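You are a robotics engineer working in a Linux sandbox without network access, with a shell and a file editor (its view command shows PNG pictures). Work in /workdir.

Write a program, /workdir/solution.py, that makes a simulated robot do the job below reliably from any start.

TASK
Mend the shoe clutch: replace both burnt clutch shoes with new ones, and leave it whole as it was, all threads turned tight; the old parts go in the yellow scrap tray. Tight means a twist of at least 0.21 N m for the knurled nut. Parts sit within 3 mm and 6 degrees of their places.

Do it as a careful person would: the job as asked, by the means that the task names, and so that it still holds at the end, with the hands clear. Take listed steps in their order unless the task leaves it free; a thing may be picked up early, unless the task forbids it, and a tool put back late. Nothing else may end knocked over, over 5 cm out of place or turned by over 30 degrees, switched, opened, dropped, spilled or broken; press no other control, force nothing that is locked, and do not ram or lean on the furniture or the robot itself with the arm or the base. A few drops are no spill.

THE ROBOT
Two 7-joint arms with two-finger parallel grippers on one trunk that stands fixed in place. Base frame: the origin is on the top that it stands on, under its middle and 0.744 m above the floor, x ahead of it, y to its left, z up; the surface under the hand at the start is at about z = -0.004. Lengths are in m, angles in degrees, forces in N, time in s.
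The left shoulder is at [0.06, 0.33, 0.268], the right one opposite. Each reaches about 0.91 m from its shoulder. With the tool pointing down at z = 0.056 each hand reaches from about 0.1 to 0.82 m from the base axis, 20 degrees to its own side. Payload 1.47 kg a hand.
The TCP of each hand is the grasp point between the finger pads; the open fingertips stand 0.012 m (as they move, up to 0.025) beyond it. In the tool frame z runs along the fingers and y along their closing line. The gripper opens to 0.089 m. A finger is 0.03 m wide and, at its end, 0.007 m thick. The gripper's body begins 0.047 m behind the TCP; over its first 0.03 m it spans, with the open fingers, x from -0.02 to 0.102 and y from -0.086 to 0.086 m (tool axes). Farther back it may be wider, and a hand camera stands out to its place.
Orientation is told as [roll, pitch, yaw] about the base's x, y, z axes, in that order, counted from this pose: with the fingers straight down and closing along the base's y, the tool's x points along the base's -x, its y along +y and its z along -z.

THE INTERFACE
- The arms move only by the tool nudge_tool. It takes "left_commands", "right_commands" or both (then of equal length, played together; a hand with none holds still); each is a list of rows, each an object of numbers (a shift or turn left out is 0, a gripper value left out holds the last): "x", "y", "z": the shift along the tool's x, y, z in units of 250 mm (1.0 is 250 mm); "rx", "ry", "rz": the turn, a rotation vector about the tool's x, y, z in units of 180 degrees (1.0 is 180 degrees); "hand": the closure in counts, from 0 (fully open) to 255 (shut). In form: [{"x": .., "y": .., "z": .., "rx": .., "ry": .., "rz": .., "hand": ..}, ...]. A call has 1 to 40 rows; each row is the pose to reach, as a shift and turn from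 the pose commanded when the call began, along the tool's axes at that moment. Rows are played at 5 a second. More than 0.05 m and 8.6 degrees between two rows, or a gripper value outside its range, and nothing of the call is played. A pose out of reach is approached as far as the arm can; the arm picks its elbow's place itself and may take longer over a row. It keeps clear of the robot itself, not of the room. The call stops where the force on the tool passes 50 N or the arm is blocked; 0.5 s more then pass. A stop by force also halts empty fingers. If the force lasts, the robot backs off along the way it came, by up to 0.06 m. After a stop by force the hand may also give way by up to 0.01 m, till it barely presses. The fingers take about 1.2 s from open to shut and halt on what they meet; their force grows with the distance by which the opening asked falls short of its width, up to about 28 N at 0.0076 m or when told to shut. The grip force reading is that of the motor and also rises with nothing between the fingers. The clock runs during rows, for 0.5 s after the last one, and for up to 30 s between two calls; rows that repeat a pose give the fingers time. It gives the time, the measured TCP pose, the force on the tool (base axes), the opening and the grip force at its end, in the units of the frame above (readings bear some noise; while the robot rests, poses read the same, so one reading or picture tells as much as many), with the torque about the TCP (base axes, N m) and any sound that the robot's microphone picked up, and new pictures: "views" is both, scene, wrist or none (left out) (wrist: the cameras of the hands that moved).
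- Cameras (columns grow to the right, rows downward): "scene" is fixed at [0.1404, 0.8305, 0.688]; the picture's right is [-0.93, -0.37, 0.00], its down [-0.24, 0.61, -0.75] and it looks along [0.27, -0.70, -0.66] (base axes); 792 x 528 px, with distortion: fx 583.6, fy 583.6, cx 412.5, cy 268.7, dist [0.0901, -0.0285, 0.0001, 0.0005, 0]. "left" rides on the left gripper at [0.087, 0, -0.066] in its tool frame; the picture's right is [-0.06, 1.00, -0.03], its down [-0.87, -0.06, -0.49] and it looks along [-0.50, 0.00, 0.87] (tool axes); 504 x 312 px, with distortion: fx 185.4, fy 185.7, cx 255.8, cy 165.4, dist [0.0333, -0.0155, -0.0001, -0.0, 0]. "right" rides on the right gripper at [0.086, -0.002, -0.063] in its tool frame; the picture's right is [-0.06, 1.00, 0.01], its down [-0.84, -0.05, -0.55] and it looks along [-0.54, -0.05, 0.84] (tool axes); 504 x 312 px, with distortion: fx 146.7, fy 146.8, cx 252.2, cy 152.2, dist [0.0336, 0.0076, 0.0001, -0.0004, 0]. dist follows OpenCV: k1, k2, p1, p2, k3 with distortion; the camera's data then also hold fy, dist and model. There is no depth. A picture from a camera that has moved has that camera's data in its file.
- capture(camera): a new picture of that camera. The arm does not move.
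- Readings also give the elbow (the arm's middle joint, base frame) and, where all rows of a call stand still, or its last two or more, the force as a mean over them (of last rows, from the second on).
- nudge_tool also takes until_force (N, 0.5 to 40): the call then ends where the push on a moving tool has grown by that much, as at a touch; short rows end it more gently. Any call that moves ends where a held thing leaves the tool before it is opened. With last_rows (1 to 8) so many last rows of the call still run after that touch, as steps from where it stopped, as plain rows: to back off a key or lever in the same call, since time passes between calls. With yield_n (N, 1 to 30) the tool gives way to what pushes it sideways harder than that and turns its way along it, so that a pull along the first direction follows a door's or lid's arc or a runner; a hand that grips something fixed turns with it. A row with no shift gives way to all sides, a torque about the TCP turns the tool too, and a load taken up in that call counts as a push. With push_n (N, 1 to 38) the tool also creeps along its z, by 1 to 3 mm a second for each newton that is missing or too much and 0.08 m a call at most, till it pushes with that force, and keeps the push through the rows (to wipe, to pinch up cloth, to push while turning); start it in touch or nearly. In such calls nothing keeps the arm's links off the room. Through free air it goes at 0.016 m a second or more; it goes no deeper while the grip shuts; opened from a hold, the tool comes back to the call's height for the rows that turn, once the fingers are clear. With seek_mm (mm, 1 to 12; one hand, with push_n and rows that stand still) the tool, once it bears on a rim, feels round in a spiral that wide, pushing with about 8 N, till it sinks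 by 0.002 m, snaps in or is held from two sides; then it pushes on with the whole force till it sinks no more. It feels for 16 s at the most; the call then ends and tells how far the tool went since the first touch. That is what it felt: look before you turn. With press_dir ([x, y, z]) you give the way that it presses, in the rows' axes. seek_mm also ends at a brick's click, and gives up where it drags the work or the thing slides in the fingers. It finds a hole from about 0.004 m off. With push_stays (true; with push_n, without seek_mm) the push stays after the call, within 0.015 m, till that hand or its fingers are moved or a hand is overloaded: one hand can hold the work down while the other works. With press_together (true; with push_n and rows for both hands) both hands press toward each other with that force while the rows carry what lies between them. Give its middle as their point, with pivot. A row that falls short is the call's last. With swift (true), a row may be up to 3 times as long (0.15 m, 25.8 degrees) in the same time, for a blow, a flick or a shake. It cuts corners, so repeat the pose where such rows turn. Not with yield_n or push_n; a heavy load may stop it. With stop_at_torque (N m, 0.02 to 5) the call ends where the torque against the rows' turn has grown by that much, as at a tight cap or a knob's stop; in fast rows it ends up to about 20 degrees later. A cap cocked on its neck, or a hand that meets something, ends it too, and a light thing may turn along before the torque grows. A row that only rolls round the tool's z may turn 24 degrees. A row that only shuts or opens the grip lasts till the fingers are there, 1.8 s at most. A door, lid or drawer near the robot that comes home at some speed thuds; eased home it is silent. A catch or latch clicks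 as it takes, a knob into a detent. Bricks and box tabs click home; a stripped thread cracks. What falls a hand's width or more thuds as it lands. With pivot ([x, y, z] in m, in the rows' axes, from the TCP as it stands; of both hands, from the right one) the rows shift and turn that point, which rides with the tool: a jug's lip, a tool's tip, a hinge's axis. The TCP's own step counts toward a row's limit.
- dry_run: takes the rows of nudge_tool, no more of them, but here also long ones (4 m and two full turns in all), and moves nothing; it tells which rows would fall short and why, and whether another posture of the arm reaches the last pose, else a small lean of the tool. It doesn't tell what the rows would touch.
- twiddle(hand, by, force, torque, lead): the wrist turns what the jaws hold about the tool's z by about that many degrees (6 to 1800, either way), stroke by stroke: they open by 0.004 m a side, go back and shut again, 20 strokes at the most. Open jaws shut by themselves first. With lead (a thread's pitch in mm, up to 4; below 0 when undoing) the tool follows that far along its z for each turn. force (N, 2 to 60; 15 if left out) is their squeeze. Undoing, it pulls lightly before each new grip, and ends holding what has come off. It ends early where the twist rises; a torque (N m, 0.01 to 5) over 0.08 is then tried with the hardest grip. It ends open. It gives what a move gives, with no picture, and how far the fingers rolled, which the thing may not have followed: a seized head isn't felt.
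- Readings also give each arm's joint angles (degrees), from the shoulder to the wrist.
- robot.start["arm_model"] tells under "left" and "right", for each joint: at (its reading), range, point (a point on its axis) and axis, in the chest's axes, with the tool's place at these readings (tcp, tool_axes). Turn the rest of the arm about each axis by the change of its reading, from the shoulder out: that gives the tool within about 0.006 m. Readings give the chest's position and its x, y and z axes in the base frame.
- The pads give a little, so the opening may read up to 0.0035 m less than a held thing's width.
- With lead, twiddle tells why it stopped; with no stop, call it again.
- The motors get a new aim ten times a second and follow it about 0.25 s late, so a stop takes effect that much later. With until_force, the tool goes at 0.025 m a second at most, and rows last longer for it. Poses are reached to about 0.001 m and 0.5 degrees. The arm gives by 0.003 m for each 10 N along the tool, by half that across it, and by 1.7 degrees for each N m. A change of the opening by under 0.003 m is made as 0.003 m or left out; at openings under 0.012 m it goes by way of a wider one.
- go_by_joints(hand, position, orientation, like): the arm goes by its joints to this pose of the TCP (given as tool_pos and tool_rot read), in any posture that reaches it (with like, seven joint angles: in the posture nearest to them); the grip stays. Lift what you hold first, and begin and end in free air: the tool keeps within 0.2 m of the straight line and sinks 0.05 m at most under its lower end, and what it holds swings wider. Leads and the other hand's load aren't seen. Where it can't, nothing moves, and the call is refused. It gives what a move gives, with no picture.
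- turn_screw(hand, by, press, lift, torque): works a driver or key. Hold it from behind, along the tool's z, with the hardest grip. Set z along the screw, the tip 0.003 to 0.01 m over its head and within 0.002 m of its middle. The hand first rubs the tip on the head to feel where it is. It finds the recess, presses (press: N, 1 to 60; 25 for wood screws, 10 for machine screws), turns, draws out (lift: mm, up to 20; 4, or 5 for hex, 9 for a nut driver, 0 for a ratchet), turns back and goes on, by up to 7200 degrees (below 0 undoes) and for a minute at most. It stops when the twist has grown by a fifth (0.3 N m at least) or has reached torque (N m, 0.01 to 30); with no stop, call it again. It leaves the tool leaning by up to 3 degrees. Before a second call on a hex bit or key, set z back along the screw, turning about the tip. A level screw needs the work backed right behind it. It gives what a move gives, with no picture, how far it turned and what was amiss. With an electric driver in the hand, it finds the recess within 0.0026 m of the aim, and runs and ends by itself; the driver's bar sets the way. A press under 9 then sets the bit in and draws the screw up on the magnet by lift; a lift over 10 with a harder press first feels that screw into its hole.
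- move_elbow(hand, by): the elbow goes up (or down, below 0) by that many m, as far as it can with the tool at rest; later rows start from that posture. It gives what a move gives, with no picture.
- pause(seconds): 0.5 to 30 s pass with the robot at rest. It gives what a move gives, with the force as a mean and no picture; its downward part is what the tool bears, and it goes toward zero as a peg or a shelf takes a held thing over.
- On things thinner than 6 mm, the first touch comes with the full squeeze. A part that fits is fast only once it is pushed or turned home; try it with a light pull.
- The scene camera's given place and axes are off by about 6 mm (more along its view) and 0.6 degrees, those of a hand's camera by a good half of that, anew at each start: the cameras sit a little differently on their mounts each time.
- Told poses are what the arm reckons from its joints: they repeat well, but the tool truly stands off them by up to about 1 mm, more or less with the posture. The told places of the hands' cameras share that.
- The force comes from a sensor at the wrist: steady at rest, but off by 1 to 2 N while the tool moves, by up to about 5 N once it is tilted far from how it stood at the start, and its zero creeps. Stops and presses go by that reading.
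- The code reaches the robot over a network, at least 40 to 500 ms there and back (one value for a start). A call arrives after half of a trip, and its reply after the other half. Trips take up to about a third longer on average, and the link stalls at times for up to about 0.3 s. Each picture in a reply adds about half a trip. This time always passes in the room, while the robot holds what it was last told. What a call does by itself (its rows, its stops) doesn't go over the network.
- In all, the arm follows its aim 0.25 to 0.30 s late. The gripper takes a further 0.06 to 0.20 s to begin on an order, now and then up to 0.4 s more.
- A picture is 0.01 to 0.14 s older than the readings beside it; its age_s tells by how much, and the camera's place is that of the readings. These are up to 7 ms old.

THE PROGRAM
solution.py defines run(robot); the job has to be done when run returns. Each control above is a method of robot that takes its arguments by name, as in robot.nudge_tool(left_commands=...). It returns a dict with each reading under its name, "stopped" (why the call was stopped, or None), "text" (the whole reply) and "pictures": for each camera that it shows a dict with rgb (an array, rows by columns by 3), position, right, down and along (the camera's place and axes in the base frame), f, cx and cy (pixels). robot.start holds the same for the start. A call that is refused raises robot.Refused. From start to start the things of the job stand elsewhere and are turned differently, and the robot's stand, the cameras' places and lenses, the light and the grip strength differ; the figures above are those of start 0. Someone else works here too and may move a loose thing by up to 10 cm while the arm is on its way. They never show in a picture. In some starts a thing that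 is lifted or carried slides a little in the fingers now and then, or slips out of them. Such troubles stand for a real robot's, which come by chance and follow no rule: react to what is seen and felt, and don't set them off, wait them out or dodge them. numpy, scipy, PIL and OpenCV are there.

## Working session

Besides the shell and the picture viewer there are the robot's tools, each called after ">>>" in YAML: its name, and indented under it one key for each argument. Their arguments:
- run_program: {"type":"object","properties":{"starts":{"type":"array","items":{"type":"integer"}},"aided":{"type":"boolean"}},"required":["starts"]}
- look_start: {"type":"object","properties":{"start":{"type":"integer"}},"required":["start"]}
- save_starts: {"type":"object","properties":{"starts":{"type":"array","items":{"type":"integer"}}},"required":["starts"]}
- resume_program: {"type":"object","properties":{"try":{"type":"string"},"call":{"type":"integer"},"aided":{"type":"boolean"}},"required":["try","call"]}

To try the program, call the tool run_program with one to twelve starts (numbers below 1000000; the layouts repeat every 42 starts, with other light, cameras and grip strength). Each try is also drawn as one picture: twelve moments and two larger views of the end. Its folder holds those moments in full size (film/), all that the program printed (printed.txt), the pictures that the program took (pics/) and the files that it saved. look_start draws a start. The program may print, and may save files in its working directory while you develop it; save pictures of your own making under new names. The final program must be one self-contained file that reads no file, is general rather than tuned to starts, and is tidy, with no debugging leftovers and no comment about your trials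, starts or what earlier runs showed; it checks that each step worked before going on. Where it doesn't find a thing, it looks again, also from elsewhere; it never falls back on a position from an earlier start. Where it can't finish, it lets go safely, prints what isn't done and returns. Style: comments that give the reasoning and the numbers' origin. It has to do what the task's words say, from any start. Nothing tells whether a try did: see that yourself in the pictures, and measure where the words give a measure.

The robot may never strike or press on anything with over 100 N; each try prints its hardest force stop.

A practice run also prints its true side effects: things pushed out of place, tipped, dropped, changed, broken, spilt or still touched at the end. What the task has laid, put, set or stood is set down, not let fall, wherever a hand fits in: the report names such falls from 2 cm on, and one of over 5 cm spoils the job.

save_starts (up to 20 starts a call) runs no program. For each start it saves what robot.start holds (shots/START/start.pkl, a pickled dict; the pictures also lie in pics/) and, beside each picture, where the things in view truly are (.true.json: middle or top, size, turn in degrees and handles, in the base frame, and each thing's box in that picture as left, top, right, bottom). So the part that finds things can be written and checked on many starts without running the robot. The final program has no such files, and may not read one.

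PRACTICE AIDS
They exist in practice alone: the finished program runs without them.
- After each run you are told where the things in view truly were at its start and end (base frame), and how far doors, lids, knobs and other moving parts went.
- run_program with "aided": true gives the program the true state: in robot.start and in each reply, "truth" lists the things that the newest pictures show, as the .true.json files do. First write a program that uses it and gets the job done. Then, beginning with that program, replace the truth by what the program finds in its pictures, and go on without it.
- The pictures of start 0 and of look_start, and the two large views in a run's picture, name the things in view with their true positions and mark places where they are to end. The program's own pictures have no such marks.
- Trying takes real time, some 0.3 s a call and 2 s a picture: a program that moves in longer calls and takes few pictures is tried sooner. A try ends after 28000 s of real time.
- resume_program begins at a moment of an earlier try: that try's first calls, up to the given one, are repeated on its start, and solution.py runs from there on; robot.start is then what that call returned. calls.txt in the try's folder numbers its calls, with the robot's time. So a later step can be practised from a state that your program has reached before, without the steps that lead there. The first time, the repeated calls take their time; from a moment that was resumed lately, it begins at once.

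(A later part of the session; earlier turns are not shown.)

```bash
cd /workdir && cat dev/src/40_bench.py
```

```text
# -------------------------------------------------------------------------------- bench

# The clutch is bolted square to the bench. The wall runs 535 mm behind it, on the leaflet's
# side, and the bench's nearest edge 338 mm before it.
WALL = Shape([Solid(-800, 2000, half=(3000, 500), at=frame(y=500 + 500))])
HIGH = 340   # at this height a hand clears the leaflet (265 mm), the tallest thing about
SURE = 0.45  # the evidence from which a thing counts as seen; chance gives up to about 0.3


class Bench:
    """What is known of the workplace: finds the things, and takes the arms between them."""

    def __init__(self, robot):
        self.robot = robot
        self.arms = [Arm(robot, side) for side in ("left", "right")]
        self.level = -5.0  # the robot stands on plates on the bench; measured in the survey
        self.things, self.shots, self.spares = [], [], []
        self.base = self.drum = self.nut = self.tray = self.clutter = None

    def add(self, name, shape, pose=np.eye(4)):
        self.things.append(Thing(name, shape, pose))
        return self.things[-1]

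    def besides(self, *these):
        return [thing for thing in self.things if thing not in these]

    def at_clutch(self, pose):
        return apart(pose, self.base.pose) < 60

    def stack(self):
        lying = self.besides(*(arm.held for arm in self.arms))
        return [thing for thing in lying if thing.shape in SMALL and self.at_clutch(thing.pose)]

    # Moving

    def other(self, arm):
        return self.arms[arm is self.arms[0]]

    def room(self, arm, gap=OPEN, load=None, near=(), other_at=None):
        """The free space for an arm, with the other one in a posture or making what room it can."""
        other = self.other(arm)
        if other_at is None:
            limbs = other.core if other.asides else other.limbs(other.joints)
        else:
            limbs = other.limbs(other_at)
        return Room(arm, self.besides(arm.held) + [other.column, limbs], self.level, gap, load, near)

    def list_asides(self, arm):
        """Find the postures, high up and round its outer side, in which an arm can wait."""
        room, arm.asides = self.room(arm), []
        for angle in np.sign(arm.shoulder[1]) * np.arange(-45, 136, 15):
            places = [arm.shoulder + polar(radius, angle) for radius in (320, 420)]
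            choices = [room.choose([(0, [frame(x, y, 400, angle + 180) @ DOWN])]) for x, y, _ in places]
            if arm.asides and not any(choices):  # the arm could not swing past here
                break
            arm.asides += [choice.postures[0] for choice in choices if choice]

    def travel(self, arm, postures):
        """Take an arm to the first of the postures that it needs; tells whether it got there.

        The other arm makes room first. If it cannot get past, this one draws back for it.
        """
        other, needed = self.other(arm), [arm.limbs(joints) for joints in postures]

        def cost(joints):
            balls = other.limbs(joints).shape
            air = min((limbs.distance(balls.centres) - balls.radii).min() for limbs in needed)
            swing = np.abs(joints - other.joints)[:6].max()
            return 0.5 * swing + max(80 - air, 0) + 8 * max(25 - air, 0) if air > 0 else np.inf

        for aside in sorted([other.joints, *other.asides], key=cost)[:14]:
            if np.isinf(cost(aside)) or not self._route(arm, postures[0], aside):
                continue
            if aside is not other.joints and not self._drive(other, aside):
                self._drive(arm, min(arm.asides or [arm.joints], key=lambda joints: abs(joints[0])))
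                if not self._drive(other, aside):
                    continue
            return self._drive(arm, postures[0])
        return False

    def _route(self, arm, posture, other_at, seed=0):
        room = self.room(arm, arm.gap, arm.held and (arm.held.shape, arm.in_hand), other_at=other_at)
        return room.route(arm.joints, posture, seed)

    def _drive(self, arm, posture):
        for seed in range(5):
            legs = self._route(arm, posture, self.other(arm).joints, seed)
            while legs and arm.swing(legs[0]):
                astray = np.abs(arm.joints - legs.pop(0)).max() > 8
                if not legs:
                    return True
                if astray:  # the rest of the way was checked from another posture
                    break
            if legs is None and seed:
                break
        return False

    # Looking

    def shot(self, reply, camera):
        parts = [MAST]
        for arm in self.arms:
            parts += [arm.column, arm.hand(), arm.limbs(arm.joints, arm.side != camera)]
        arm = next((arm for arm in self.arms if arm.side == camera), None)
        return Shot(reply["pictures"][camera], parts, arm)

    def look(self, arm):
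        return self.shot(self.robot.capture(camera=arm.side), arm.side)

    def look_at(self, pose, height, arms=None, unlike=None):
        """A picture from over a place, if an arm gets there; from another side than a given one."""
        options = []
        for yaw, (back, lean) in itertools.product(range(0, 360, 20), ((-50, 15), (20, 0), (110, 0))):
            same = 0 if unlike is None else 180 - abs(wrap(yaw - heading(unlike.hand.pose @ DOWN)))
            tool = frame(*pose[:2, 3], self.level + height, yaw) @ frame(-back, pitch=lean) @ DOWN
            options.append((0.5 * same + 0.4 * max(back, 0), [tool]))
        choices = [(self.room(arm, arm.gap).choose(options, arm.joints), arm)
                   for arm in arms or self.arms]
        for choice, arm in sorted(filter(all, choices), key=lambda pair: pair[0].cost):
            if self.travel(arm, choice.postures):
                return self.look(arm)
        return None

    def track(self, shots, thing, reach=130):
        """Find a lying thing where it was, or within reach of there; tells whether it showed."""
        shape, others = thing.shape, self.besides(thing)
        score, pose = rank(shots, shape, [thing.pose], others)[0]
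        if score < SURE + 0.15:
            guesses = search(shots, shape, thing.pose[:3, 3], others, reach, 1.5, 5)
            guesses = [guess for guess in guesses if not self.is_taken(shape, guess, thing)]
            score, pose = rank(shots, shape, [pose, *guesses], others)[0]
        if score > SURE:  # of the turns that look alike, take the one nearest to the last known
            turned = heading(pose) - heading(thing.pose)
            thing.pose = frame(*pose[:2, 3], thing.pose[2, 3],
                               heading(thing.pose) + wrap(turned, shape.period))
        return score > SURE

    def realign(self, shots):
        """Shift the clutch to where these pictures show it.

        An arm truly stands up to 1 mm off its readings, differently in each posture, and its
        camera shares that. So the clutch is measured from where the hand is about to work.
        """
        base, stack = self.base.pose, self.stack()

        def place(thing, six):
            return base @ change(six) @ inv(base) @ thing.pose

        views = [View(shot, thing.shape, functools.partial(place, thing), self.besides(thing))
                 for shot in shots for thing in stack]
        x, y, z, _, _, yaw = fit(views, BOLTED, (2.5, 1.5, 1.5))
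        for thing in stack:
            thing.pose = place(thing, [x, y, z, 0, 0, yaw])

    def is_taken(self, shape, pose, but=None):
        """Whether a shape at a pose would lie in a thing that is known already."""
        points = apply(pose, shape.edges[:, :3])
        return any(np.mean(thing.distance(points) < 3) > 0.15 for thing in self.besides(but))

    def take_stock(self, shot, but=None):
        """Check the loose things under the hand, since someone may have moved one of them."""
        moved = False
        for thing in self.besides(but, shot.arm.held, *self.stack()):
            if thing.shape in SMALL and apart(thing.pose, shot.arm.tool) < 230:
                before = thing.pose
                moved |= self.track([shot], thing) and apart(before, thing.pose) > 6
        return moved

    def find_again(self, thing):
        """Look for a lost thing from above, from several sides and ever more widely."""
        shot = None
        for height, reach in ((200, 150), (200, 150), (300, 300), (380, 450)):
            shot = self.look_at(thing.pose, height, unlike=shot) or shot
            if shot and self.track([shot], thing, reach):
                self.take_stock(shot, thing)
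                return
        raise Trouble(f"the {thing.name} is not to be seen")

    # The first survey

    def survey(self):
        """Find everything, from so high up that nothing on the bench is in the way."""
        self.shots = [self.shot(self.robot.start, arm.side) for arm in self.arms]
        for arm in self.arms:
            arm.glide(raised(arm.tool, max(HIGH - arm.tool[2, 3], 15)))
            self.shots.append(self.look(arm))
            self.calibrate_on_fingers(arm)
        self.find_clutch()
        self.find_leaflet()
        for arm in self.arms:
            self.list_asides(arm)
        fixed = self.things
        for radius, phase in ((200, 0), (280, 36), (120, 18)):
            ring = [frame(*polar(radius, angle + phase)) for angle in range(0, 360, 72)]
            shots = [self.look_at(step @ self.base.pose, HIGH) for step in ring]
            self.shots += [shot for shot in shots if shot]
            self.things = list(fixed)
            for arm in self.arms:
                self.calibrate_on_fingers(arm)
            self.measure_clutch()
            missing = self.find_tray_and_spares()
            if not missing:
                break
        else:
            raise Trouble(f"not to be seen: {', '.join(missing)}")
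        self.clutter = self.add("clutter", self.find_clutter())

    @staticmethod
    def _seen_with_error(shot, pose, error):
        """Where a pose would seem to be in a picture if its camera had another error."""
        return shot.camera @ inv(shot.told @ change(error)) @ pose

    def _finger_views(self, arm, part):
        return [View(shot, shot.hand.shape, lambda values, shot=shot: self._seen_with_error(
            shot, shot.hand.pose, values[part]), []) for shot in self.shots if shot.arm is arm]

    def calibrate_on_fingers(self, arm):
        """A hand's camera sits some 3.5 mm and 0.35 degrees off; the fingers in view tell how."""
        views, shifts = self._finger_views(arm, slice(6)), both_ways(12, 2)
        first = scan(views[-5:], shifts, shifts, shifts[::2], [0], [0], [0])
        arm.camera_error = change(fit(views, CAMERA_SPREAD, first=first))

    def find_clutch(self):
        """Find the drum. The fixed camera is aimed at the work, but is too rough for more."""
        scenes = [self.shot(self.robot.start, "scene"),
                  self.shot(self.robot.capture(camera="scene"), "scene")]
        middle = np.array([0, 0, self.level + DRUM_SEAT])
        for roll in (90, 90, 90, 0):
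            shots = scenes + self.shots
            guesses = [guess for shot in shots for guess in search([shot], DRUM, middle, [], 1200, 4, 2)]
            found = [[rank([shot], DRUM, [guess], [], spread=LEVEL, widths=(7, 4, 2))[0]
                      for shot in shots] for guess in guesses]
            best = max(found, key=lambda fits: sum(max(score - 0.3, 0) for score, _ in fits))
            best.sort(key=lambda pair: -pair[0])
            if best[1][0] > SURE:  # in two pictures, so it is no picture of a drum
                x, y, _ = best[0][1][:3, 3]
                pose = frame(x, y, self.level, heading(best[0][1]))
                self.base = self.add("base", BASE, pose)
                self.drum = self.add("drum", DRUM, raised(pose, DRUM_SEAT))
                self.nut = self.add("nut", NUT, raised(pose, NUT_SEAT))
                return
            for arm in self.arms:  # turn the hands where they are, to look to other sides
                toward = -np.sign(self.robot.start[f"{arm.side}_joint angles"][6]) * arm.signs[6]
                arm.glide(arm.tool @ frame(yaw=toward * roll))
                self.shots.append(self.look(arm))
        raise Trouble("the clutch is not to be seen")

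    def measure_clutch(self):
        """Fit the drum's place and both cameras' errors together, to all pictures so far."""
        drum = sweep(self.shots, DRUM, self.drum.pose, self.besides(self.drum),
                     both_ways(20, 4), both_ways(12, 4), both_ways(5, 5))
        views, first = [], [np.zeros(6)]
        for arm, part in zip(self.arms, (slice(6, 12), slice(12, 18))):
            first.append(difference(np.eye(4), arm.camera_error))
            views += self._finger_views(arm, part)
            views += [View(shot, DRUM, lambda values, shot=shot, part=part: self._seen_with_error(
                shot, drum @ change(values[:6]), values[part]), self.besides(self.drum))
                for shot in self.shots if shot.arm is arm]
        values = fit(views, LEVEL + 2 * CAMERA_SPREAD, (5, 4, 2.5, 1.5), np.concatenate(first))
        drum = drum @ change(values[:6])
        self.arms[0].camera_error, self.arms[1].camera_error = change(values[6:12]), change(values[12:])
        self.level = drum[2, 3] - DRUM_SEAT
        self.drum.pose = frame(*drum[:3, 3], heading(drum))
        self.nut.pose = raised(self.drum.pose, NUT_SEAT - DRUM_SEAT)

        def base(yaw):
            return frame(*drum[:2, 3], self.level, yaw[0])

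        score = sum(shot.agreement(BASE.edges[BASE.edges[:, 2] > 5], [base([yaw]) for yaw in range(90)])
                    for shot in self.shots)
        self.base.pose = base([score.argmax()])

    def find_tray_and_spares(self):
        """Find the tray and the two new shoes; tells what is missing."""
        middle, missing = self.base.pose[:3, 3], []
        guesses = search(self.shots, TRAY, middle, self.things, 500, 3, 4)
        trays = [pose for score, pose in rank(self.shots, TRAY, guesses, self.things)
                 if score > SURE and self.is_yellow(pose)]
        if trays:
            self.tray = self.add("tray", TRAY, trays[0])
        else:
            missing.append("the yellow tray")
        self.spares = []
        guesses = search(self.shots, NEW_SHOE, middle, self.things, 500, 2.2, 12)
        for score, pose in rank(self.shots, NEW_SHOE, guesses, self.things, widths=(2.5, 1.5)):
            if score > SURE and len(self.spares) < 2 and not self.is_taken(NEW_SHOE, pose):
                self.spares.append(self.add("new shoe", NEW_SHOE, pose))
        return missing + ["a new shoe"] * (2 - len(self.spares))

    def find_leaflet(self):
        """Find the leaflet, which faces the clutch from some side, and with it the wall."""
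        face = LEAFLET.edges[:len(LEAFLET.edges) // 2:2]
        guesses = np.array([self.base.pose @ frame(yaw=yaw) @ frame(x, y)
                            for yaw in range(0, 360, 4) for x in range(-240, 241, 20)
                            for y in range(160, 361, 16)])
        shot = None
        for _ in range(3):
            shot = self.look_at(self.base.pose, HIGH, unlike=shot)
            self.shots += [shot] if shot else []
            self.measure_clutch()
            score = sum(shot.agreement(face, guesses, blur=2.5) for shot in self.shots)
            best = [sweep(self.shots, LEAFLET, guess, self.things, both_ways(20, 4), [0], both_ways(4, 1))
                    for guess in guesses[np.argsort(-score)[:4]]]
            score, pose = rank(self.shots, LEAFLET, best, self.things)[0]
            if score > SURE:
                behind = heading(pose) - wrap(heading(pose) - heading(self.base.pose), 90)
                self.add("leaflet", LEAFLET, pose)
                self.add("wall", WALL, frame(*self.base.pose[:3, 3], behind))
                return
        raise Trouble("the leaflet is not to be seen, so there is no telling where there is room")

    def is_yellow(self, pose):
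        floor = apply(pose, np.vstack([rectangle(x, x, TRAY_FLOOR) for x in (10, 20, 30)]))
        colours = [shot.colour(floor, self.things) for shot in self.shots]
        return any(c is not None and min(c[:2]) - c[2] > 0.5 for c in colours)

    def find_clutter(self):
        """Balls over the painted parts of the neighbouring job, whatever their form.

        A point of space is taken as filled if it looks far more colourful than the bench in
        nearly every picture.
        """
        steps = np.arange(-600, 601, 20)
        points = np.array(list(itertools.product(steps, steps, range(10, 170, 20))), float)
        points = points + self.base.pose[:3, 3]
        points = points[np.min([thing.distance(points) for thing in self.things], axis=0) > 45]
        bare = apply(self.base.pose, arc(180, 0, step=10)[:, :3])
        votes, views = np.zeros(len(points)), np.zeros(len(points))
        for shot in self.shots:
            wood = shot.colour(bare, self.things)
            if wood is not None:
                tint = np.log(shot.image + 4) - wood
                gaudy = cv2.dilate(np.float32(np.ptp(tint, axis=2) > 0.5), np.ones((5, 5)))
                eye = shot.camera[:3, 3]
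                behind = eye + (points - eye) * (eye[2] - self.level) / (eye[2] - points[:, 2:])
                seen = shot.sees(behind, self.things)  # no known thing lies on the same ray
                columns, rows = shot.project(points[seen]).round().astype(int).T
                votes[seen] += gaudy[rows, columns]
                views += seen
        points = points[(votes >= 3) & (votes >= 0.8 * views)]
        return Balls(np.c_[points, np.full(len(points), 17)])
```

```bash
cd /workdir && cat dev/src/50_handling.py dev/src/60_job.py
```

```text
# ----------------------------------------------------------------------------- handling

# A way to hold a part: the tool's pose in the part's frame, the width between the pads, the
# opening on the way to it, and what it costs against the best grip.
Grip = namedtuple("Grip", "tool width opening cost")
Hold = namedtuple("Hold", "cost arm grip pose postures")


def grip_across(width, tips, yaw, x=0.0, lean=0, cost=0, along=0):
    """The grip whose fingertips stand so high over the part's foot; leaning, their corners.

    along moves it round a shoe's ring by that angle.
    """
    tips += 15 * abs(np.sin(np.radians(lean)))
    tool = frame(SHOE_MIDDLE + x, 0, tips, yaw, lean) @ frame(z=fingertips(width)) @ DOWN
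    return Grip(frame(-SHOE_MIDDLE, yaw=along) @ tool, width, min(width + 12, 86), cost)


# Nut, drum and plate are held round their bosses. On the hub a shoe can only be held by the
# outer corners of its ends, with the fingers a little outward so that they miss its neighbours;
# a small lean keeps the wrist off a shoulder that stands close by.
GRIPS = {shape: [grip_across(width, tips, yaw) for yaw in range(0, 360, 15)]
         for shape, width, tips in ((NUT, 30, 2.3), (DRUM, 32, 35.9), (PLATE, 34, 5.2))}
GRIPS[NEW_SHOE] = GRIPS[BURNT_SHOE] = [
    grip_across(77, tips, yaw, x, lean * side, cost) for yaw, side in ((0, 1), (180, -1))
    for tips, x, lean, cost in ((4, 2.5, 0, 0), (3, 2.5, 7, 30), (4, 4, -7, 40),
                                (2.5, 1, 16, 70), (2.5, 0, 27, 100))]
# These will do to fetch a shoe out of a tight spot on the bench: by its ends or anywhere across
# its ring, leaning, or so shallow that the tips stay over the clutch's base.
FETCHING = [grip_across(width, tips, yaw + half, x, lean, 5 * tips + 2 * abs(lean) + abs(along), along)
            for width, yaw, x, along in ((77, 0, -2, 0), (33, 90, 2.6, 0), (33, 90, 2.6, 16),
                                         (33, 90, 2.6, -16))
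            for half in (0, 180) for tips, leans in ((3, both_ways(24, 8)), (13, (-5, 0, 5)))
            for lean in leans]

TOUCH = 5  # a push that is surely one: the force reading is off by up to 2 N on the move


class Handler(Bench):
    """Takes parts and sets them down, checking each step."""

    def __init__(self, robot):
        super().__init__(robot)
        self.barred = []  # holds to which no free way was found

    def over(self, pose):
        """The pose from which a part is lowered: clear of the shaft, or of a parked drum."""
        height = SHAFT_TOP + 16 if self.at_clutch(pose) else 62
        return raised(pose, self.level + height - pose[2, 3])

    # Planning

    def hold(self, arm, grip, thing, pose):
        """How an arm can bring a thing to a pose or take it from there, or None."""
        if norm(pose[:3, 3] - arm.shoulder) > 900 or any(
                old.arm is arm and alike(old.pose @ old.grip.tool, pose @ grip.tool, 50, 60)
                for old in self.barred):
            return None
        near = [thing] + self.stack() * int(self.at_clutch(pose))
        near += [self.tray] * int(apart(pose, self.tray.pose) < 40)
        room = self.room(arm, grip.opening, (thing.shape, inv(grip.tool)), near)
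        tools = [self.over(pose) @ grip.tool, pose @ grip.tool]
        choice = room.choose([(grip.cost + 6 * tilt(pose), tools)], arm.joints)
        return choice and Hold(choice.cost, arm, grip, pose, choice.postures)

    def holds(self, thing, poses, ways, enough=48):
        """Holds of a thing at the first of these poses in these ways (arm, grip), best first."""
        holds = (self.hold(arm, grip, thing, pose) for pose in poses for arm, grip in ways)
        return sorted(itertools.islice(filter(None, holds), enough), key=lambda hold: hold.cost)

    def ways(self, grips):
        return list(itertools.product(self.arms, grips))

    def free_spots(self, thing):
        """Poses on the bare bench that leave room for the fingers round each shoe.

        The bench is crowded, so snug spots come first: they keep the wide ones for other parts.
        """
        grid = np.array([(x, y, 0) for x in both_ways(260, 20) for y in both_ways(260, 20)])
        spots, air = apply(self.base.pose, grid), np.inf
        for other in [*self.besides(thing), MAST, *(arm.column for arm in self.arms)]:
            wide = other.shape in (NEW_SHOE, BURNT_SHOE) or other is self.clutter
            for z in (5, 50, 110):
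                air = np.minimum(air, other.distance(spots + [0, 0, z]) - (32 if wide else 12))
        air -= max(thing.shape.radius, 40)  # the open fingers need that much round the nut
        order = np.argsort(air + 0.1 * norm(grid, axis=1))
        return [frame(*spots[i], yaw + 20 * (i % 3)) for i in order if air[i] > 0
                for yaw in range(0, 360, 60)]

    def plan(self, thing, targets):
        """The hold by which to take a thing so that the same hand can bring it to a target."""
        best, least = None, np.inf
        picks = self.holds(thing, [thing.pose], self.ways(GRIPS[thing.shape]))
        for count, pick in enumerate(picks):
            if pick.cost >= least or (best and count * len(targets) > 200):
                break
            puts = self.holds(thing, targets, [(pick.arm, pick.grip)])
            if puts and pick.cost + puts[0].cost < least:
                best, least = pick, pick.cost + puts[0].cost
        return best

    def plan_relay(self, thing, targets):
        """For a thing that no hand can bring all the way: a hold, and the spots to leave it at."""
        grips = GRIPS[thing.shape]
        onward = [(put.arm, put.grip) for put in self.holds(thing, targets, self.ways(grips))[:2]]
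        if grips is GRIPS[NEW_SHOE] and not self.at_clutch(thing.pose):
            grips = FETCHING

        def spots():
            return [hold.pose for hold in self.holds(thing, self.free_spots(thing), onward, 500)]

        handy = spots()
        for pick in self.holds(thing, [thing.pose], self.ways(grips)):
            if self.holds(thing, handy, [(pick.arm, pick.grip)]):
                return pick, spots
        raise Trouble(f"no hand has room to move the {thing.name}")

    # Taking

    def move(self, thing, targets, put=None):
        """Bring a thing to one of the poses that targets() lists, trying again where need be."""
        for _ in range(10):
            pick = self.plan(thing, targets())
            relay = not pick
            if relay:
                pick, spots = self.plan_relay(thing, targets())
            try:
                if not self.reach(pick, thing) or not self.lift(pick, thing):
                    continue
                if relay:
                    self.put(pick, spots)
                elif (put or self.put)(pick, targets):
                    return
            except Slip as slip:
                print(f"Note: {slip}; looking for it.")
                self.let_go(pick)
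                self.find_again(thing)
        raise Trouble(f"the {thing.name} could not be moved")

    def reach(self, hold, thing):
        """Look at a thing from just over it and shut the jaws on it; tells whether they hold it."""
        arm, grip = hold.arm, hold.grip
        if abs(arm.gap - grip.opening) > 3:
            arm.jaws(grip.opening)
        if not self.travel(arm, hold.postures):
            self.barred.append(hold)
            return False
        shot = self.look(arm)
        if self.at_clutch(thing.pose):
            self.realign([shot])
        if not self.track([shot], thing):
            self.find_again(thing)
            return False
        if self.take_stock(shot, thing) or not alike(hold.pose, thing.pose, 6, 8):
            return False
        tool = thing.pose @ grip.tool
        arm.glide(self.over(thing.pose) @ grip.tool)
        free_force = arm.force
        if not arm.feel(tool, TOUCH, slow=6):
            arm.jaws(0)
            if abs(arm.gap - grip.width) < 4:  # the pads give by up to 3.5 mm
                thing.pose = frame(*arm.give_way(free_force)) @ thing.pose
                return True
        self.let_go(hold)
        return False

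    def lift(self, hold, thing):
        """Draw a gripped thing straight up; what sits tight gets a firmer pull, step by step."""
        arm = hold.arm
        arm.carry(thing, inv(hold.grip.tool))
        top = self.over(thing.pose) @ hold.grip.tool
        for force in (12, 20, 32):
            if not arm.feel(top, force):
                return True
        self.let_go(hold)
        return False

    def let_go(self, hold):
        """Open the jaws and rise till they are clear."""
        arm = hold.arm
        arm.held = None
        arm.jaws(hold.grip.opening)
        part = arm.tool @ inv(hold.grip.tool)
        rise = self.over(part)[2, 3] - part[2, 3]
        if rise > 1:
            arm.feel(raised(arm.tool, rise), 2 * TOUCH)

    # Setting down

    def measure_in_hand(self, shot):
        """See how the held thing sits in the fingers now: it may have sunk, swung or turned."""
        arm, thing = shot.arm, shot.arm.held

        def place(six):
            return arm.tool @ change(six) @ arm.in_hand

        others = self.besides(thing)
        views = [View(shot, thing.shape, place, others)]
        turns = both_ways(8, 4) if thing.shape.period > 20 else [0]
        first = scan(views, both_ways(4.5, 1.5), [0], both_ways(4.5, 1.5), [0], both_ways(12, 3), turns)
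        poses = [place(fit(views, GRIPPED, (2.5, 1.5, 1.5), guess)) for guess in (0, first)]
        score, pose = max(((evidence([shot], thing.shape, pose, others), pose) for pose in poses),
                          key=lambda pair: pair[0])
        if score > SURE:
            arm.carry(thing, inv(arm.tool) @ pose)

    def bring(self, hold, targets):
        """Carry the held thing till it hangs true over the best target; tells that target."""
        arm, thing = hold.arm, hold.arm.held
        for _ in range(4):
            puts = self.holds(thing, targets(), [(arm, hold.grip)])
            if not puts:
                break
            if not self.travel(arm, puts[0].postures):
                self.barred.append(puts[0])
                continue
            target = puts[0].pose
            on_base = inv(self.base.pose) @ target
            for _ in range(3):
                shot = self.look(arm)
                self.measure_in_hand(shot)
                if self.at_clutch(target):
                    self.realign([shot])
                    target = self.base.pose @ on_base
                elif self.take_stock(shot):
                    break
                settled = alike(thing.pose, self.over(target), 2, 2)
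                arm.glide(self.over(target) @ inv(arm.in_hand))
                if settled:
                    return target
        raise Trouble(f"the {thing.name} cannot be brought over its place")

    def lower(self, arm, target, within=1.5):
        """Lower the held thing till it bears; tells whether that is at the target's height."""
        def short():
            return arm.held.pose[2, 3] - target[2, 3]

        arm.feel(raised(target, -4) @ inv(arm.in_hand), TOUCH, slow=10)
        if short() > within and self.at_clutch(target):
            for _ in range(3):  # once for each of the rims that it may catch on
                arm.seek()
                arm.feel(raised(arm.tool, -short() - 4), TOUCH, slow=10)
                if short() < within:
                    break
        return short() < within

    def put(self, hold, targets):
        """Set the held thing down on a target; tells whether it is then seen to lie there."""
        arm, thing = hold.arm, hold.arm.held
        for _ in range(3):
            target = self.bring(hold, targets)
            if self.lower(arm, target, 1.5 if self.at_clutch(target) else 5):
                self.let_go(hold)
                thing.pose = target
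                if not self.track([self.look(arm)], thing):
                    self.find_again(thing)
                return alike(thing.pose, target, *((2.5, 4) if self.at_clutch(target) else (12, 25)))
            arm.feel(self.over(thing.pose) @ inv(arm.in_hand), 4 * TOUCH)
        raise Trouble(f"the {thing.name} does not go home")
# ---------------------------------------------------------------------------------- job

TIGHT = 0.32  # N m: half as much again as the 0.21 that is asked for


class Repair(Handler):
    """The steps of the job."""

    def __init__(self, robot):
        super().__init__(robot)
        self.plate = self.hub = None
        self.burnt = []
        self.seats = {}  # where each part that was taken off belongs, in the frame of the base
        self.undone = 0  # how far the nut was turned till it came off

    def seat_of(self, thing):
        return self.base.pose @ self.seats[thing]

    def note_seat(self, thing):
        self.seats[thing] = inv(self.base.pose) @ thing.pose

    def look_closely(self, arms=None):
        """Two pictures of the clutch from nearby, from opposite sides."""
        first = self.look_at(self.base.pose, 150, arms)
        return [first, self.look_at(self.base.pose, 150, [first.arm], first)] if first else []

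    def prepare(self):
        """Find everything, and make sure of the reach before anything is taken apart."""
        self.survey()
        shoe = self.spares[0]
        if not self.holds(shoe, self.tray_slots(shoe), self.ways(GRIPS[NEW_SHOE])):
            raise Trouble("the tray is out of reach")
        turner = self.plan_strokes(self.nut.pose, -1)[0].arm
        for arm in (self.other(turner), turner):
            self.shots += self.look_closely([arm])
        self.measure_clutch()

    # The nut

    def plan_strokes(self, pose, way):
        """The hold from which the nut can be turned farthest that way, and that stroke.

        A stroke only rolls the last joint, so the arm stays put and the hand sweeps round.
        """
        plans, last = [], both_ways(150, 5)
        for arm in self.arms:
            for hold in self.holds(self.nut, [pose], [(arm, grip) for grip in GRIPS[NUT]])[:2]:
                rolls = (last - hold.postures[-1][6]) * arm.signs[6]
                tools = np.array([hold.grip.tool @ frame(yaw=roll) for roll in rolls])
                room = self.room(arm, hold.grip.opening, near=self.stack())
                free = np.min([room.around_hand(at @ tools) for at in (pose, self.over(pose))], (0, 1))
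                for i, j in itertools.permutations(range(len(last)), 2):
                    stroke, air = way * (rolls[j] - rolls[i]), free[min(i, j):max(i, j) + 1].min()
                    if 30 < stroke < 176 and air > 3:
                        cost = hold.cost - stroke + 0.1 * abs(last[i] + last[j]) + 4 * max(12 - air, 0)
                        plans.append((cost, arm, hold.grip._replace(tool=tools[i]), way * stroke))
        for _, arm, grip, stroke in sorted(plans, key=lambda plan: plan[0]):
            hold = self.hold(arm, grip, self.nut, pose)
            if hold:
                return hold, stroke
        raise Trouble("no hand has room to turn the nut")

    def grip_nut(self, way):
        for _ in range(3):
            hold, stroke = self.plan_strokes(self.nut.pose, way)
            if self.reach(hold, self.nut):
                return hold, stroke
        raise Trouble("the nut cannot be gripped")

    def undo_nut(self):
        """Turn the nut back under a light pull, which lets off when the thread does."""
        self.note_seat(self.nut)
        hold, stroke = self.grip_nut(-1)
        arm, rise = hold.arm, -PITCH * stroke / 360
        while self.undone < 12 * 360:  # the nut is only 10 pitches high
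            slack = arm.force
            arm.roll(stroke, 2 + rise)  # 2 mm make a pull of 6 N
            self.undone -= stroke
            if slack[2] - arm.force[2] < 2.5:
                if not arm.feel(raised(arm.tool, 6), TOUCH):
                    break
            else:
                arm.give_way(slack, 0.5)  # half a turn off centre bends the arm twice as far
            self.nut.pose = raised(self.seat_of(self.nut), PITCH * self.undone / 360)
            sink = (self.nut.pose @ hold.grip.tool - arm.tool)[2, 3]
            arm.roll(-stroke, sink, hold.grip.width + 10)
            if abs(arm.gap - hold.grip.width) > 4:
                raise Trouble("the jaws have missed the nut")
        else:
            raise Trouble("the nut does not come off")
        self.lift(hold, self.nut)
        self.put(hold, lambda: self.free_spots(self.nut))

    def set_nut_on(self, hold, targets):
        """Stand the nut on the start of its thread."""
        target = self.bring(hold, targets)
        if not self.lower(hold.arm, target, 2):
            raise Trouble("the nut does not go onto the shaft")
        self.let_go(hold)
        self.nut.pose = target
        return True

    def do_up_nut(self):
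        def thread_start():
            pose = raised(self.seat_of(self.nut), PITCH * self.undone / 360)
            return [pose @ frame(yaw=yaw) for yaw in range(0, 360, 30)]

        self.move(self.nut, thread_start, self.set_nut_on)
        hold, stroke = self.grip_nut(1)
        arm, sink, done = hold.arm, PITCH * stroke / 360, 0
        while done < self.undone + 3 * 360:
            slack, rest = arm.force, arm.twist
            arm.roll(stroke, -1 - sink, step=22 if done + stroke < self.undone - 360 else 6,
                     stop_at_torque=0.1)
            if arm.stopped:
                break
            done += stroke
            arm.give_way(slack, 0.5)
            arm.roll(-stroke, 1, hold.grip.width + 10)
        else:
            raise Trouble("the nut does not come tight")
        for _ in range(30):
            if arm.twist - rest > TIGHT:
                break
            arm.roll(1.5, 0)
        self.let_go(hold)
        self.look(arm)

    # The stack

    def park(self, thing):
        self.note_seat(thing)
        self.move(thing, lambda: self.free_spots(thing))

    def put_back(self, thing):
        self.move(thing, lambda: [self.seat_of(thing)])

    def find_plate(self):
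        """The plate's three holes also tell how the hub's pins stand."""
        shots = self.look_closely()
        self.realign(shots)
        pose = sweep(shots, PLATE, raised(self.base.pose, PLATE_SEAT), self.things, [0], [0],
                     range(0, 120, 2))
        score, pose = rank(shots, PLATE, [pose], self.things)[0]
        if score < SURE:
            raise Trouble("the side plate is not to be seen")
        self.hub = self.add("hub", HUB, frame(*self.base.pose[:3, 3], heading(pose)))
        self.plate = self.add("side plate", PLATE, raised(self.hub.pose, PLATE_SEAT))

    def find_burnt_shoes(self):
        """The burnt shoes are the two that look much darker than the third."""
        shots = self.look_closely()
        poses = [self.hub.pose @ frame(*polar(SHOE_MIDDLE, slot, HUB_TOP), slot) for slot in SLOTS]
        top = np.vstack([arc(radius, 20, -25, 18, (-SHOE_MIDDLE, 0, 0)) for radius in (34, 42)])

        def brightness(pose):
            colours = [shot.colour(apply(pose, top[:, :3]), self.things) for shot in shots]
            return np.mean([colour for colour in colours if colour is not None])

        poses.sort(key=brightness)
        if not brightness(poses[2]) - brightness(poses[1]) > 0.2:
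            raise Trouble("there is no telling which shoes are burnt")
        self.burnt = [self.add("burnt shoe", BURNT_SHOE, pose) for pose in poses[:2]]
        self.add("good shoe", NEW_SHOE, poses[2])
        self.realign(shots)
        for shoe in self.burnt:
            self.note_seat(shoe)

    def tray_slots(self, shoe):
        """Two shoes lie side by side along the tray, where the open fingers clear its rim.

        Close to a shoulder the hand has to lean, so there a shoe is set down on its edge.
        """
        slots = [self.tray.pose @ frame(0, y, TRAY_FLOOR + abs(lean) / 3, yaw, lean)
                 for y in (24, -24) for yaw in (90, -90) for lean in (0, 8, -8)]
        return [slot for slot in slots
                if all(apart(slot, other.pose) > 36 for other in self.burnt if other is not shoe)]

    def scrap_burnt_shoes(self):
        for shoe in self.burnt:
            self.move(shoe, functools.partial(self.tray_slots, shoe))

    def fit_new_shoes(self):
        def empty_seats():
            seats = [self.seat_of(old) for old in self.burnt]
            return [seat for seat in seats
                    if all(apart(seat, other.pose) > 20 for other in self.spares if other is not shoe)]

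        for shoe in self.spares:
            self.move(shoe, empty_seats)

    def clear_hands(self):
        for arm in self.arms:
            if arm.tool[2, 3] < self.level + 160:
                arm.feel(raised(arm.tool, self.level + 180 - arm.tool[2, 3]), 2 * TOUCH)

    def steps(self):
        return [("find the parts", self.prepare),
                ("undo the nut", self.undo_nut),
                ("take off the drum", lambda: self.park(self.drum)),
                ("find the side plate", self.find_plate),
                ("take off the side plate", lambda: self.park(self.plate)),
                ("find the burnt shoes", self.find_burnt_shoes),
                ("lay the burnt shoes in the tray", self.scrap_burnt_shoes),
                ("fit the new shoes", self.fit_new_shoes),
                ("put back the side plate", lambda: self.put_back(self.plate)),
                ("put back the drum", lambda: self.put_back(self.drum)),
                ("tighten the nut", self.do_up_nut)]


def run(robot):
    repair = Repair(robot)
    steps = repair.steps()
    try:
        while steps:
            steps[0][1]()
            del steps[0]
        print("The clutch is mended.")
    except (Trouble, robot.Refused) as trouble:
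        print(f"Stopped: {trouble}. Not done: {', '.join(name for name, _ in steps)}.")
    repair.clear_hands()
```

```bash
cd /workdir && cat dev/rec.py dev/off.py dev/ed.py dev/sv.py
```

```text
# ---- practice only: record every call for replay ----
import pickle as _pickle, time as _time, traceback as _tb
_NOTES = []
def note(*a):
    _NOTES.append('[%d] t=%s ' % (len(REC.log) - 1, REC.now) + ' '.join(np.array2string(x, precision=2, suppress_small=True, max_line_width=200) if isinstance(x, np.ndarray) else '%.2f' % x if isinstance(x, float) else str(x) for x in a))
class _Rec:
    def __init__(s, robot):
        s._r = robot; s.start = robot.start; s.Refused = robot.Refused; s.truth = {}; s.now = 0
        s.log = [('start', {}, s._slim(robot.start))]
    def _slim(s, r):
        r = dict(r); s.now = r.get('time_s', s.now)
        r['pictures'] = {k: {a: b for a, b in p.items() if a != 'rgb'} for k, p in (r.get('pictures') or {}).items()}
        if r.get('truth'): s.truth = r['truth']
        return r
    def __getattr__(s, name):
        f = getattr(s._r, name)
        def call(**kw):
            try: r = f(**kw)
            except s.Refused as e:
                s.log.append((name, kw, str(e))); note('REFUSED', name, e); raise
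            s.log.append((name, kw, s._slim(r)))
            odd = [l for l in r['text'].split('\n') if not l.startswith(('left_', 'right_', 'chest', 'time_s', 'taken', 'pictures')) and 'joints allow' not in l and 'by as much as was asked' not in l]
            if odd and name not in ('dry_run', 'capture'): note(name, ' | '.join(odd)[:260])
            return r
        return call
_run = run
def run(robot):
    global REC
    REC = _Rec(robot); t = _time.process_time()
    try: _run(REC)
    except Exception: note(_tb.format_exc()); print(_tb.format_exc()[-400:])
    finally:
        note('cpu %.0f s' % (_time.process_time() - t))
        _pickle.dump(REC.log, open('log.pkl', 'wb')); open('notes.txt', 'w').write('\n'.join(_NOTES) + '\n')
def _spy(cls, name, tell):
    f = getattr(cls, name)
    def g(self, *a, **k):
        pre = tell(self, None, None, *a, **k); r = f(self, *a, **k); tell(self, pre, [r], *a, **k); return r
    setattr(cls, name, g)
def _t_realign(s, pre, r, shots):
    if r is None: return s.base.pose
    note('realign', shots[0].arm.side, (s.base.pose - pre)[:3, 3], heading(s.base.pose) - heading(pre), '->', s.base.pose[:3, 3])
def _t_inhand(s, pre, r, shot):
    a = shot.arm
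    if r is None: return a.in_hand
    note('in hand', a.held.name, difference(np.eye(4), a.in_hand @ inv(pre)), 'ev', float(evidence([shot], a.held.shape, a.held.pose, s.besides(a.held))), 'gap', a.gap)
def _t_track(s, pre, r, shots, thing, *a, **k):
    if r is None: return thing.pose
    note('track', thing.name, r[0], difference(pre, thing.pose)[[0, 1, 2, 5]], 'ev', float(evidence(shots, thing.shape, thing.pose, s.besides(thing))))
def _t_play(s, pre, r, rows, **k):
    if r is not None: note('  play', s.side, len(rows), np.asarray(rows[-1][0], float), rows[-1][1], k, '-> z', s.tool[2, 3], 'gap', s.gap, 'F', s.force, 'T', float(s.twist), 'j7', s.joints[6], 'STOP' if s.stopped else '')
def _t_lower(s, pre, r, arm, target, *a, **k):
    if r is not None: note('lower', arm.held.name, r[0], difference(target, arm.held.pose))
def _t_reach(s, pre, r, hold, thing):
    note('REACH' if r is None else 'reached %s' % r[0], thing.name, hold.arm.side, 'cost', float(hold.cost), thing.pose[:3, 3])
def _t_bring(s, pre, r, hold, targets):
    if r is not None: note('BROUGHT', r[0][:3, 3], heading(r[0]))
for _c, _n, _t in ((Bench, 'realign', _t_realign), (Handler, 'measure_in_hand', _t_inhand), (Bench, 'track', _t_track), (Arm, 'play', _t_play), (Handler, 'lower', _t_lower), (Handler, 'reach', _t_reach), (Handler, 'bring', _t_bring)): _spy(_c, _n, _t)
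"""offline helpers: load the source parts, logs and pictures"""
import glob, json, pickle, os, sys, cv2, numpy as np
np.set_printoptions(precision=2, suppress=True, linewidth=170)
for _p in sorted(glob.glob('/workdir/dev/src/*.py')): exec(compile(open(_p).read(), _p, 'exec'))
def T(t): return frame(t['centre'][0]*1000, t['centre'][1]*1000, t['foot_top_z'][0]*1000, t['yaw'])
class Fake:
    class Refused(Exception): pass
    def __init__(s, start): s.start = start
def start_of(n): return pickle.load(open(f'/workdir/shots/{n}/start.pkl', 'rb'))
def truth_of(n):
    out = {}
    for f in glob.glob(f'/workdir/shots/{n}/pics/*.true.json'):
        j = json.load(open(f)); j = j if isinstance(j, list) else j.get('things', j)
        for t in j:
            if 'centre' in t: out[(t['name'], round(t['centre'][0], 2), round(t['centre'][1], 2))] = t
    return list(out.values())
def load_run(d):
    """log with the pictures put back"""
    L = pickle.load(open(f'{d}/log.pkl', 'rb'))
    files = {c: sorted(glob.glob(f'{d}/pics/*_{c}.png'), key=lambda f: int(os.path.basename(f).split('_')[0])) for c in ('left', 'right', 'scene')}
    for name, kw, r in L:
        if isinstance(r, dict):
            for c, p in r['pictures'].items():
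                f = files[c].pop(0); p['rgb'] = cv2.imread(f)[..., ::-1].copy(); p['file'] = f
    return L
def draw(shot, items, scale=2, box=None, hide=True):
    im = cv2.resize(np.ascontiguousarray(np.asarray(shot.data['rgb'])[..., ::-1]), None, fx=scale, fy=scale, interpolation=cv2.INTER_CUBIC)
    for shape, pose, col, *o in items:
        e = shot.edges(shape, pose, o[0] if o else [])[0] if hide else shape.edges
        for u, v in shot.project(apply(pose, e[:, :3])):
            if abs(u) < 3000 and abs(v) < 3000: cv2.circle(im, (int(((u+.5)*scale-.5)*16), int(((v+.5)*scale-.5)*16)), 12, col, -1, cv2.LINE_AA, 4)
    if box is not None:
        x0, y0, x1, y1 = [int(b*scale) for b in box]
        im = cv2.warpAffine(im, np.float32([[1, 0, -x0], [0, 1, -y0]]), (x1-x0, y1-y0))
    return im
def sheet(ims, cols, out='/workdir/dev/s1.png', labels=None):
    h = max(i.shape[0] for i in ims); w = max(i.shape[1] for i in ims); rows = -(-len(ims)//cols)
    S = np.zeros((rows*h, cols*w, 3), np.uint8)
    for k, i in enumerate(ims):
        S[k//cols*h:k//cols*h+i.shape[0], k % cols*w:k % cols*w+i.shape[1]] = i
        if labels: cv2.putText(S, str(labels[k]), (k % cols*w+3, k//cols*h+14), 0, 0.5, (0, 255, 255), 1)
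    cv2.imwrite(out, S)
def ray(shot, u, v):
    d = shot.data; K = np.array([[d['f'], 0, d['cx']], [0, d.get('fy', d['f']), d['cy']], [0, 0, 1.]])
    x, y = cv2.undistortPoints(np.array([[[u, v]]], float), K, np.array(d.get('dist', np.zeros(5)), float))[0, 0]
    return shot.camera[:3, 3], unit(shot.camera[:3, :3] @ [x, y, 1])
def ground(shot, u, v, z):
    o, r = ray(shot, u, v); return o + r*(z-o[2])/r[2]
def run_shots(d):
    """arms, [(call index, camera name, Shot)], truths of a recorded run"""
    L = load_run(d); F = Fake(L[0][2]); arms = {s: Arm(F, s) for s in ('left', 'right')}
    out, tr = [], {}
    for i, (n, kw, r) in enumerate(L):
        if not isinstance(r, dict): continue
        for a in arms.values():
            if a.side+'_tool_pos' in r: a.read(r)
        for c, p in r['pictures'].items():
            parts = [MAST] + [x for a in arms.values() for x in (a.column, a.limbs(a.joints, a.side != c), a.hand())]
            out.append((i, c, Shot(p, parts, arms.get(c))))
        for t in r.get('truth') or []:
            if 'centre' in t: tr[(t['name'], round(t['centre'][0], 2), round(t['centre'][1], 2))] = t
    return arms, out, list(tr.values())
class Replay:
    """gives the recorded replies in turn, whatever is asked"""
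    class Refused(Exception): pass
    class End(Exception): pass
    def __init__(s, d): s.L = load_run(d if d.startswith('/') else '/workdir/runs/'+d); s.start = s.L[0][2]; s.i = 0
    def truths(s):
        tr = {}
        for _, _, r in s.L:
            for t in (isinstance(r, dict) and r.get('truth') or []):
                if 'centre' in t: tr[(t['name'], round(t['centre'][0], 2), round(t['centre'][1], 2))] = t
        return list(tr.values())
    def __getattr__(s, name):
        def call(**kw):
            s.i += 1
            if s.i >= len(s.L) or s.L[s.i][0] != name: raise s.End(f'{s.i} {name}')
            if isinstance(s.L[s.i][2], str): raise s.Refused(s.L[s.i][2])
            return s.L[s.i][2]
        return call
def sub(path, old, new):
    path = '/workdir/dev/src/' + path if not path.startswith(('/', '.')) else path
    s = open(path).read()
    assert s.count(old) == 1, (path, s.count(old), old)
    open(path, 'w').write(s.replace(old, new))
def between(path, a, b, new):
    path = '/workdir/dev/src/' + path if not path.startswith(('/', '.')) else path
    s = open(path).read()
    i = s.index(a); j = s.index(b, i) if b else len(s)
    open(path, 'w').write(s[:i] + new + s[j:])
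from off import *
import time
def replay(d):
    r=Replay(d); b=Bench(r)
    # moves are taken from the log: skip to the next picture
    def look(arm):
        while True:
            r.i+=1
            if r.i>=len(r.L): raise r.End('end')
            n,kw,rep=r.L[r.i]
            if n=='capture' and kw['camera']!='scene': return b.shot(rep,kw['camera'])
            if isinstance(rep,dict) and 'left_tool_pos' in rep:
                for a in b.arms: a.read(rep)
    b.look_at=lambda *a,**k: look(None); b.next_shot=lambda: look(None)
    return r,b
if __name__=='__main__':
  for d in sys.argv[1:]:
    r,b=replay(d); t=time.time(); b.survey(); tr=r.truths()
    print(d,'%.0fs'%(time.time()-t),len(b.shots),'drum',[difference(T(x),b.drum.pose)[:3] for x in tr if 'drum' in x['name']][0],'clutter',len(b.things[-1].shape.radii),'nearest %.0f'%min([999,*norm(b.things[-1].shape.centres[:,:2]-b.base.pose[:2,3],axis=1)]), 'tray %.2f'%evidence(b.shots,TRAY,b.tray.pose,b.besides(b.tray)), 'leaf %.2f'%evidence(b.shots[:5],LEAFLET,b.things[3].pose,b.things[:3]))
    fixed=b.besides(*b.spares,b.things[-1])
    g=search(b.shots, NEW_SHOE, b.base.pose[:3,3], fixed, 500, 2.2, 12)
    for i,gg in enumerate(g[:8]):
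        s,p=rank(b.shots, NEW_SHOE, [gg], fixed, widths=(2.5, 1.5))[0]
        e=min(apart(p,T(x)) for x in tr if 'relined' in x['name'])
        sh=[round(float(s_.edges(NEW_SHOE,p,fixed)[1]),1) for s_ in b.shots]
        if s>.3 or e<5: print('  ',i,'%.2f'%s,np.round(p[:2,3]),'err %.1f'%e,'share %.1f'%sum(sh))
```

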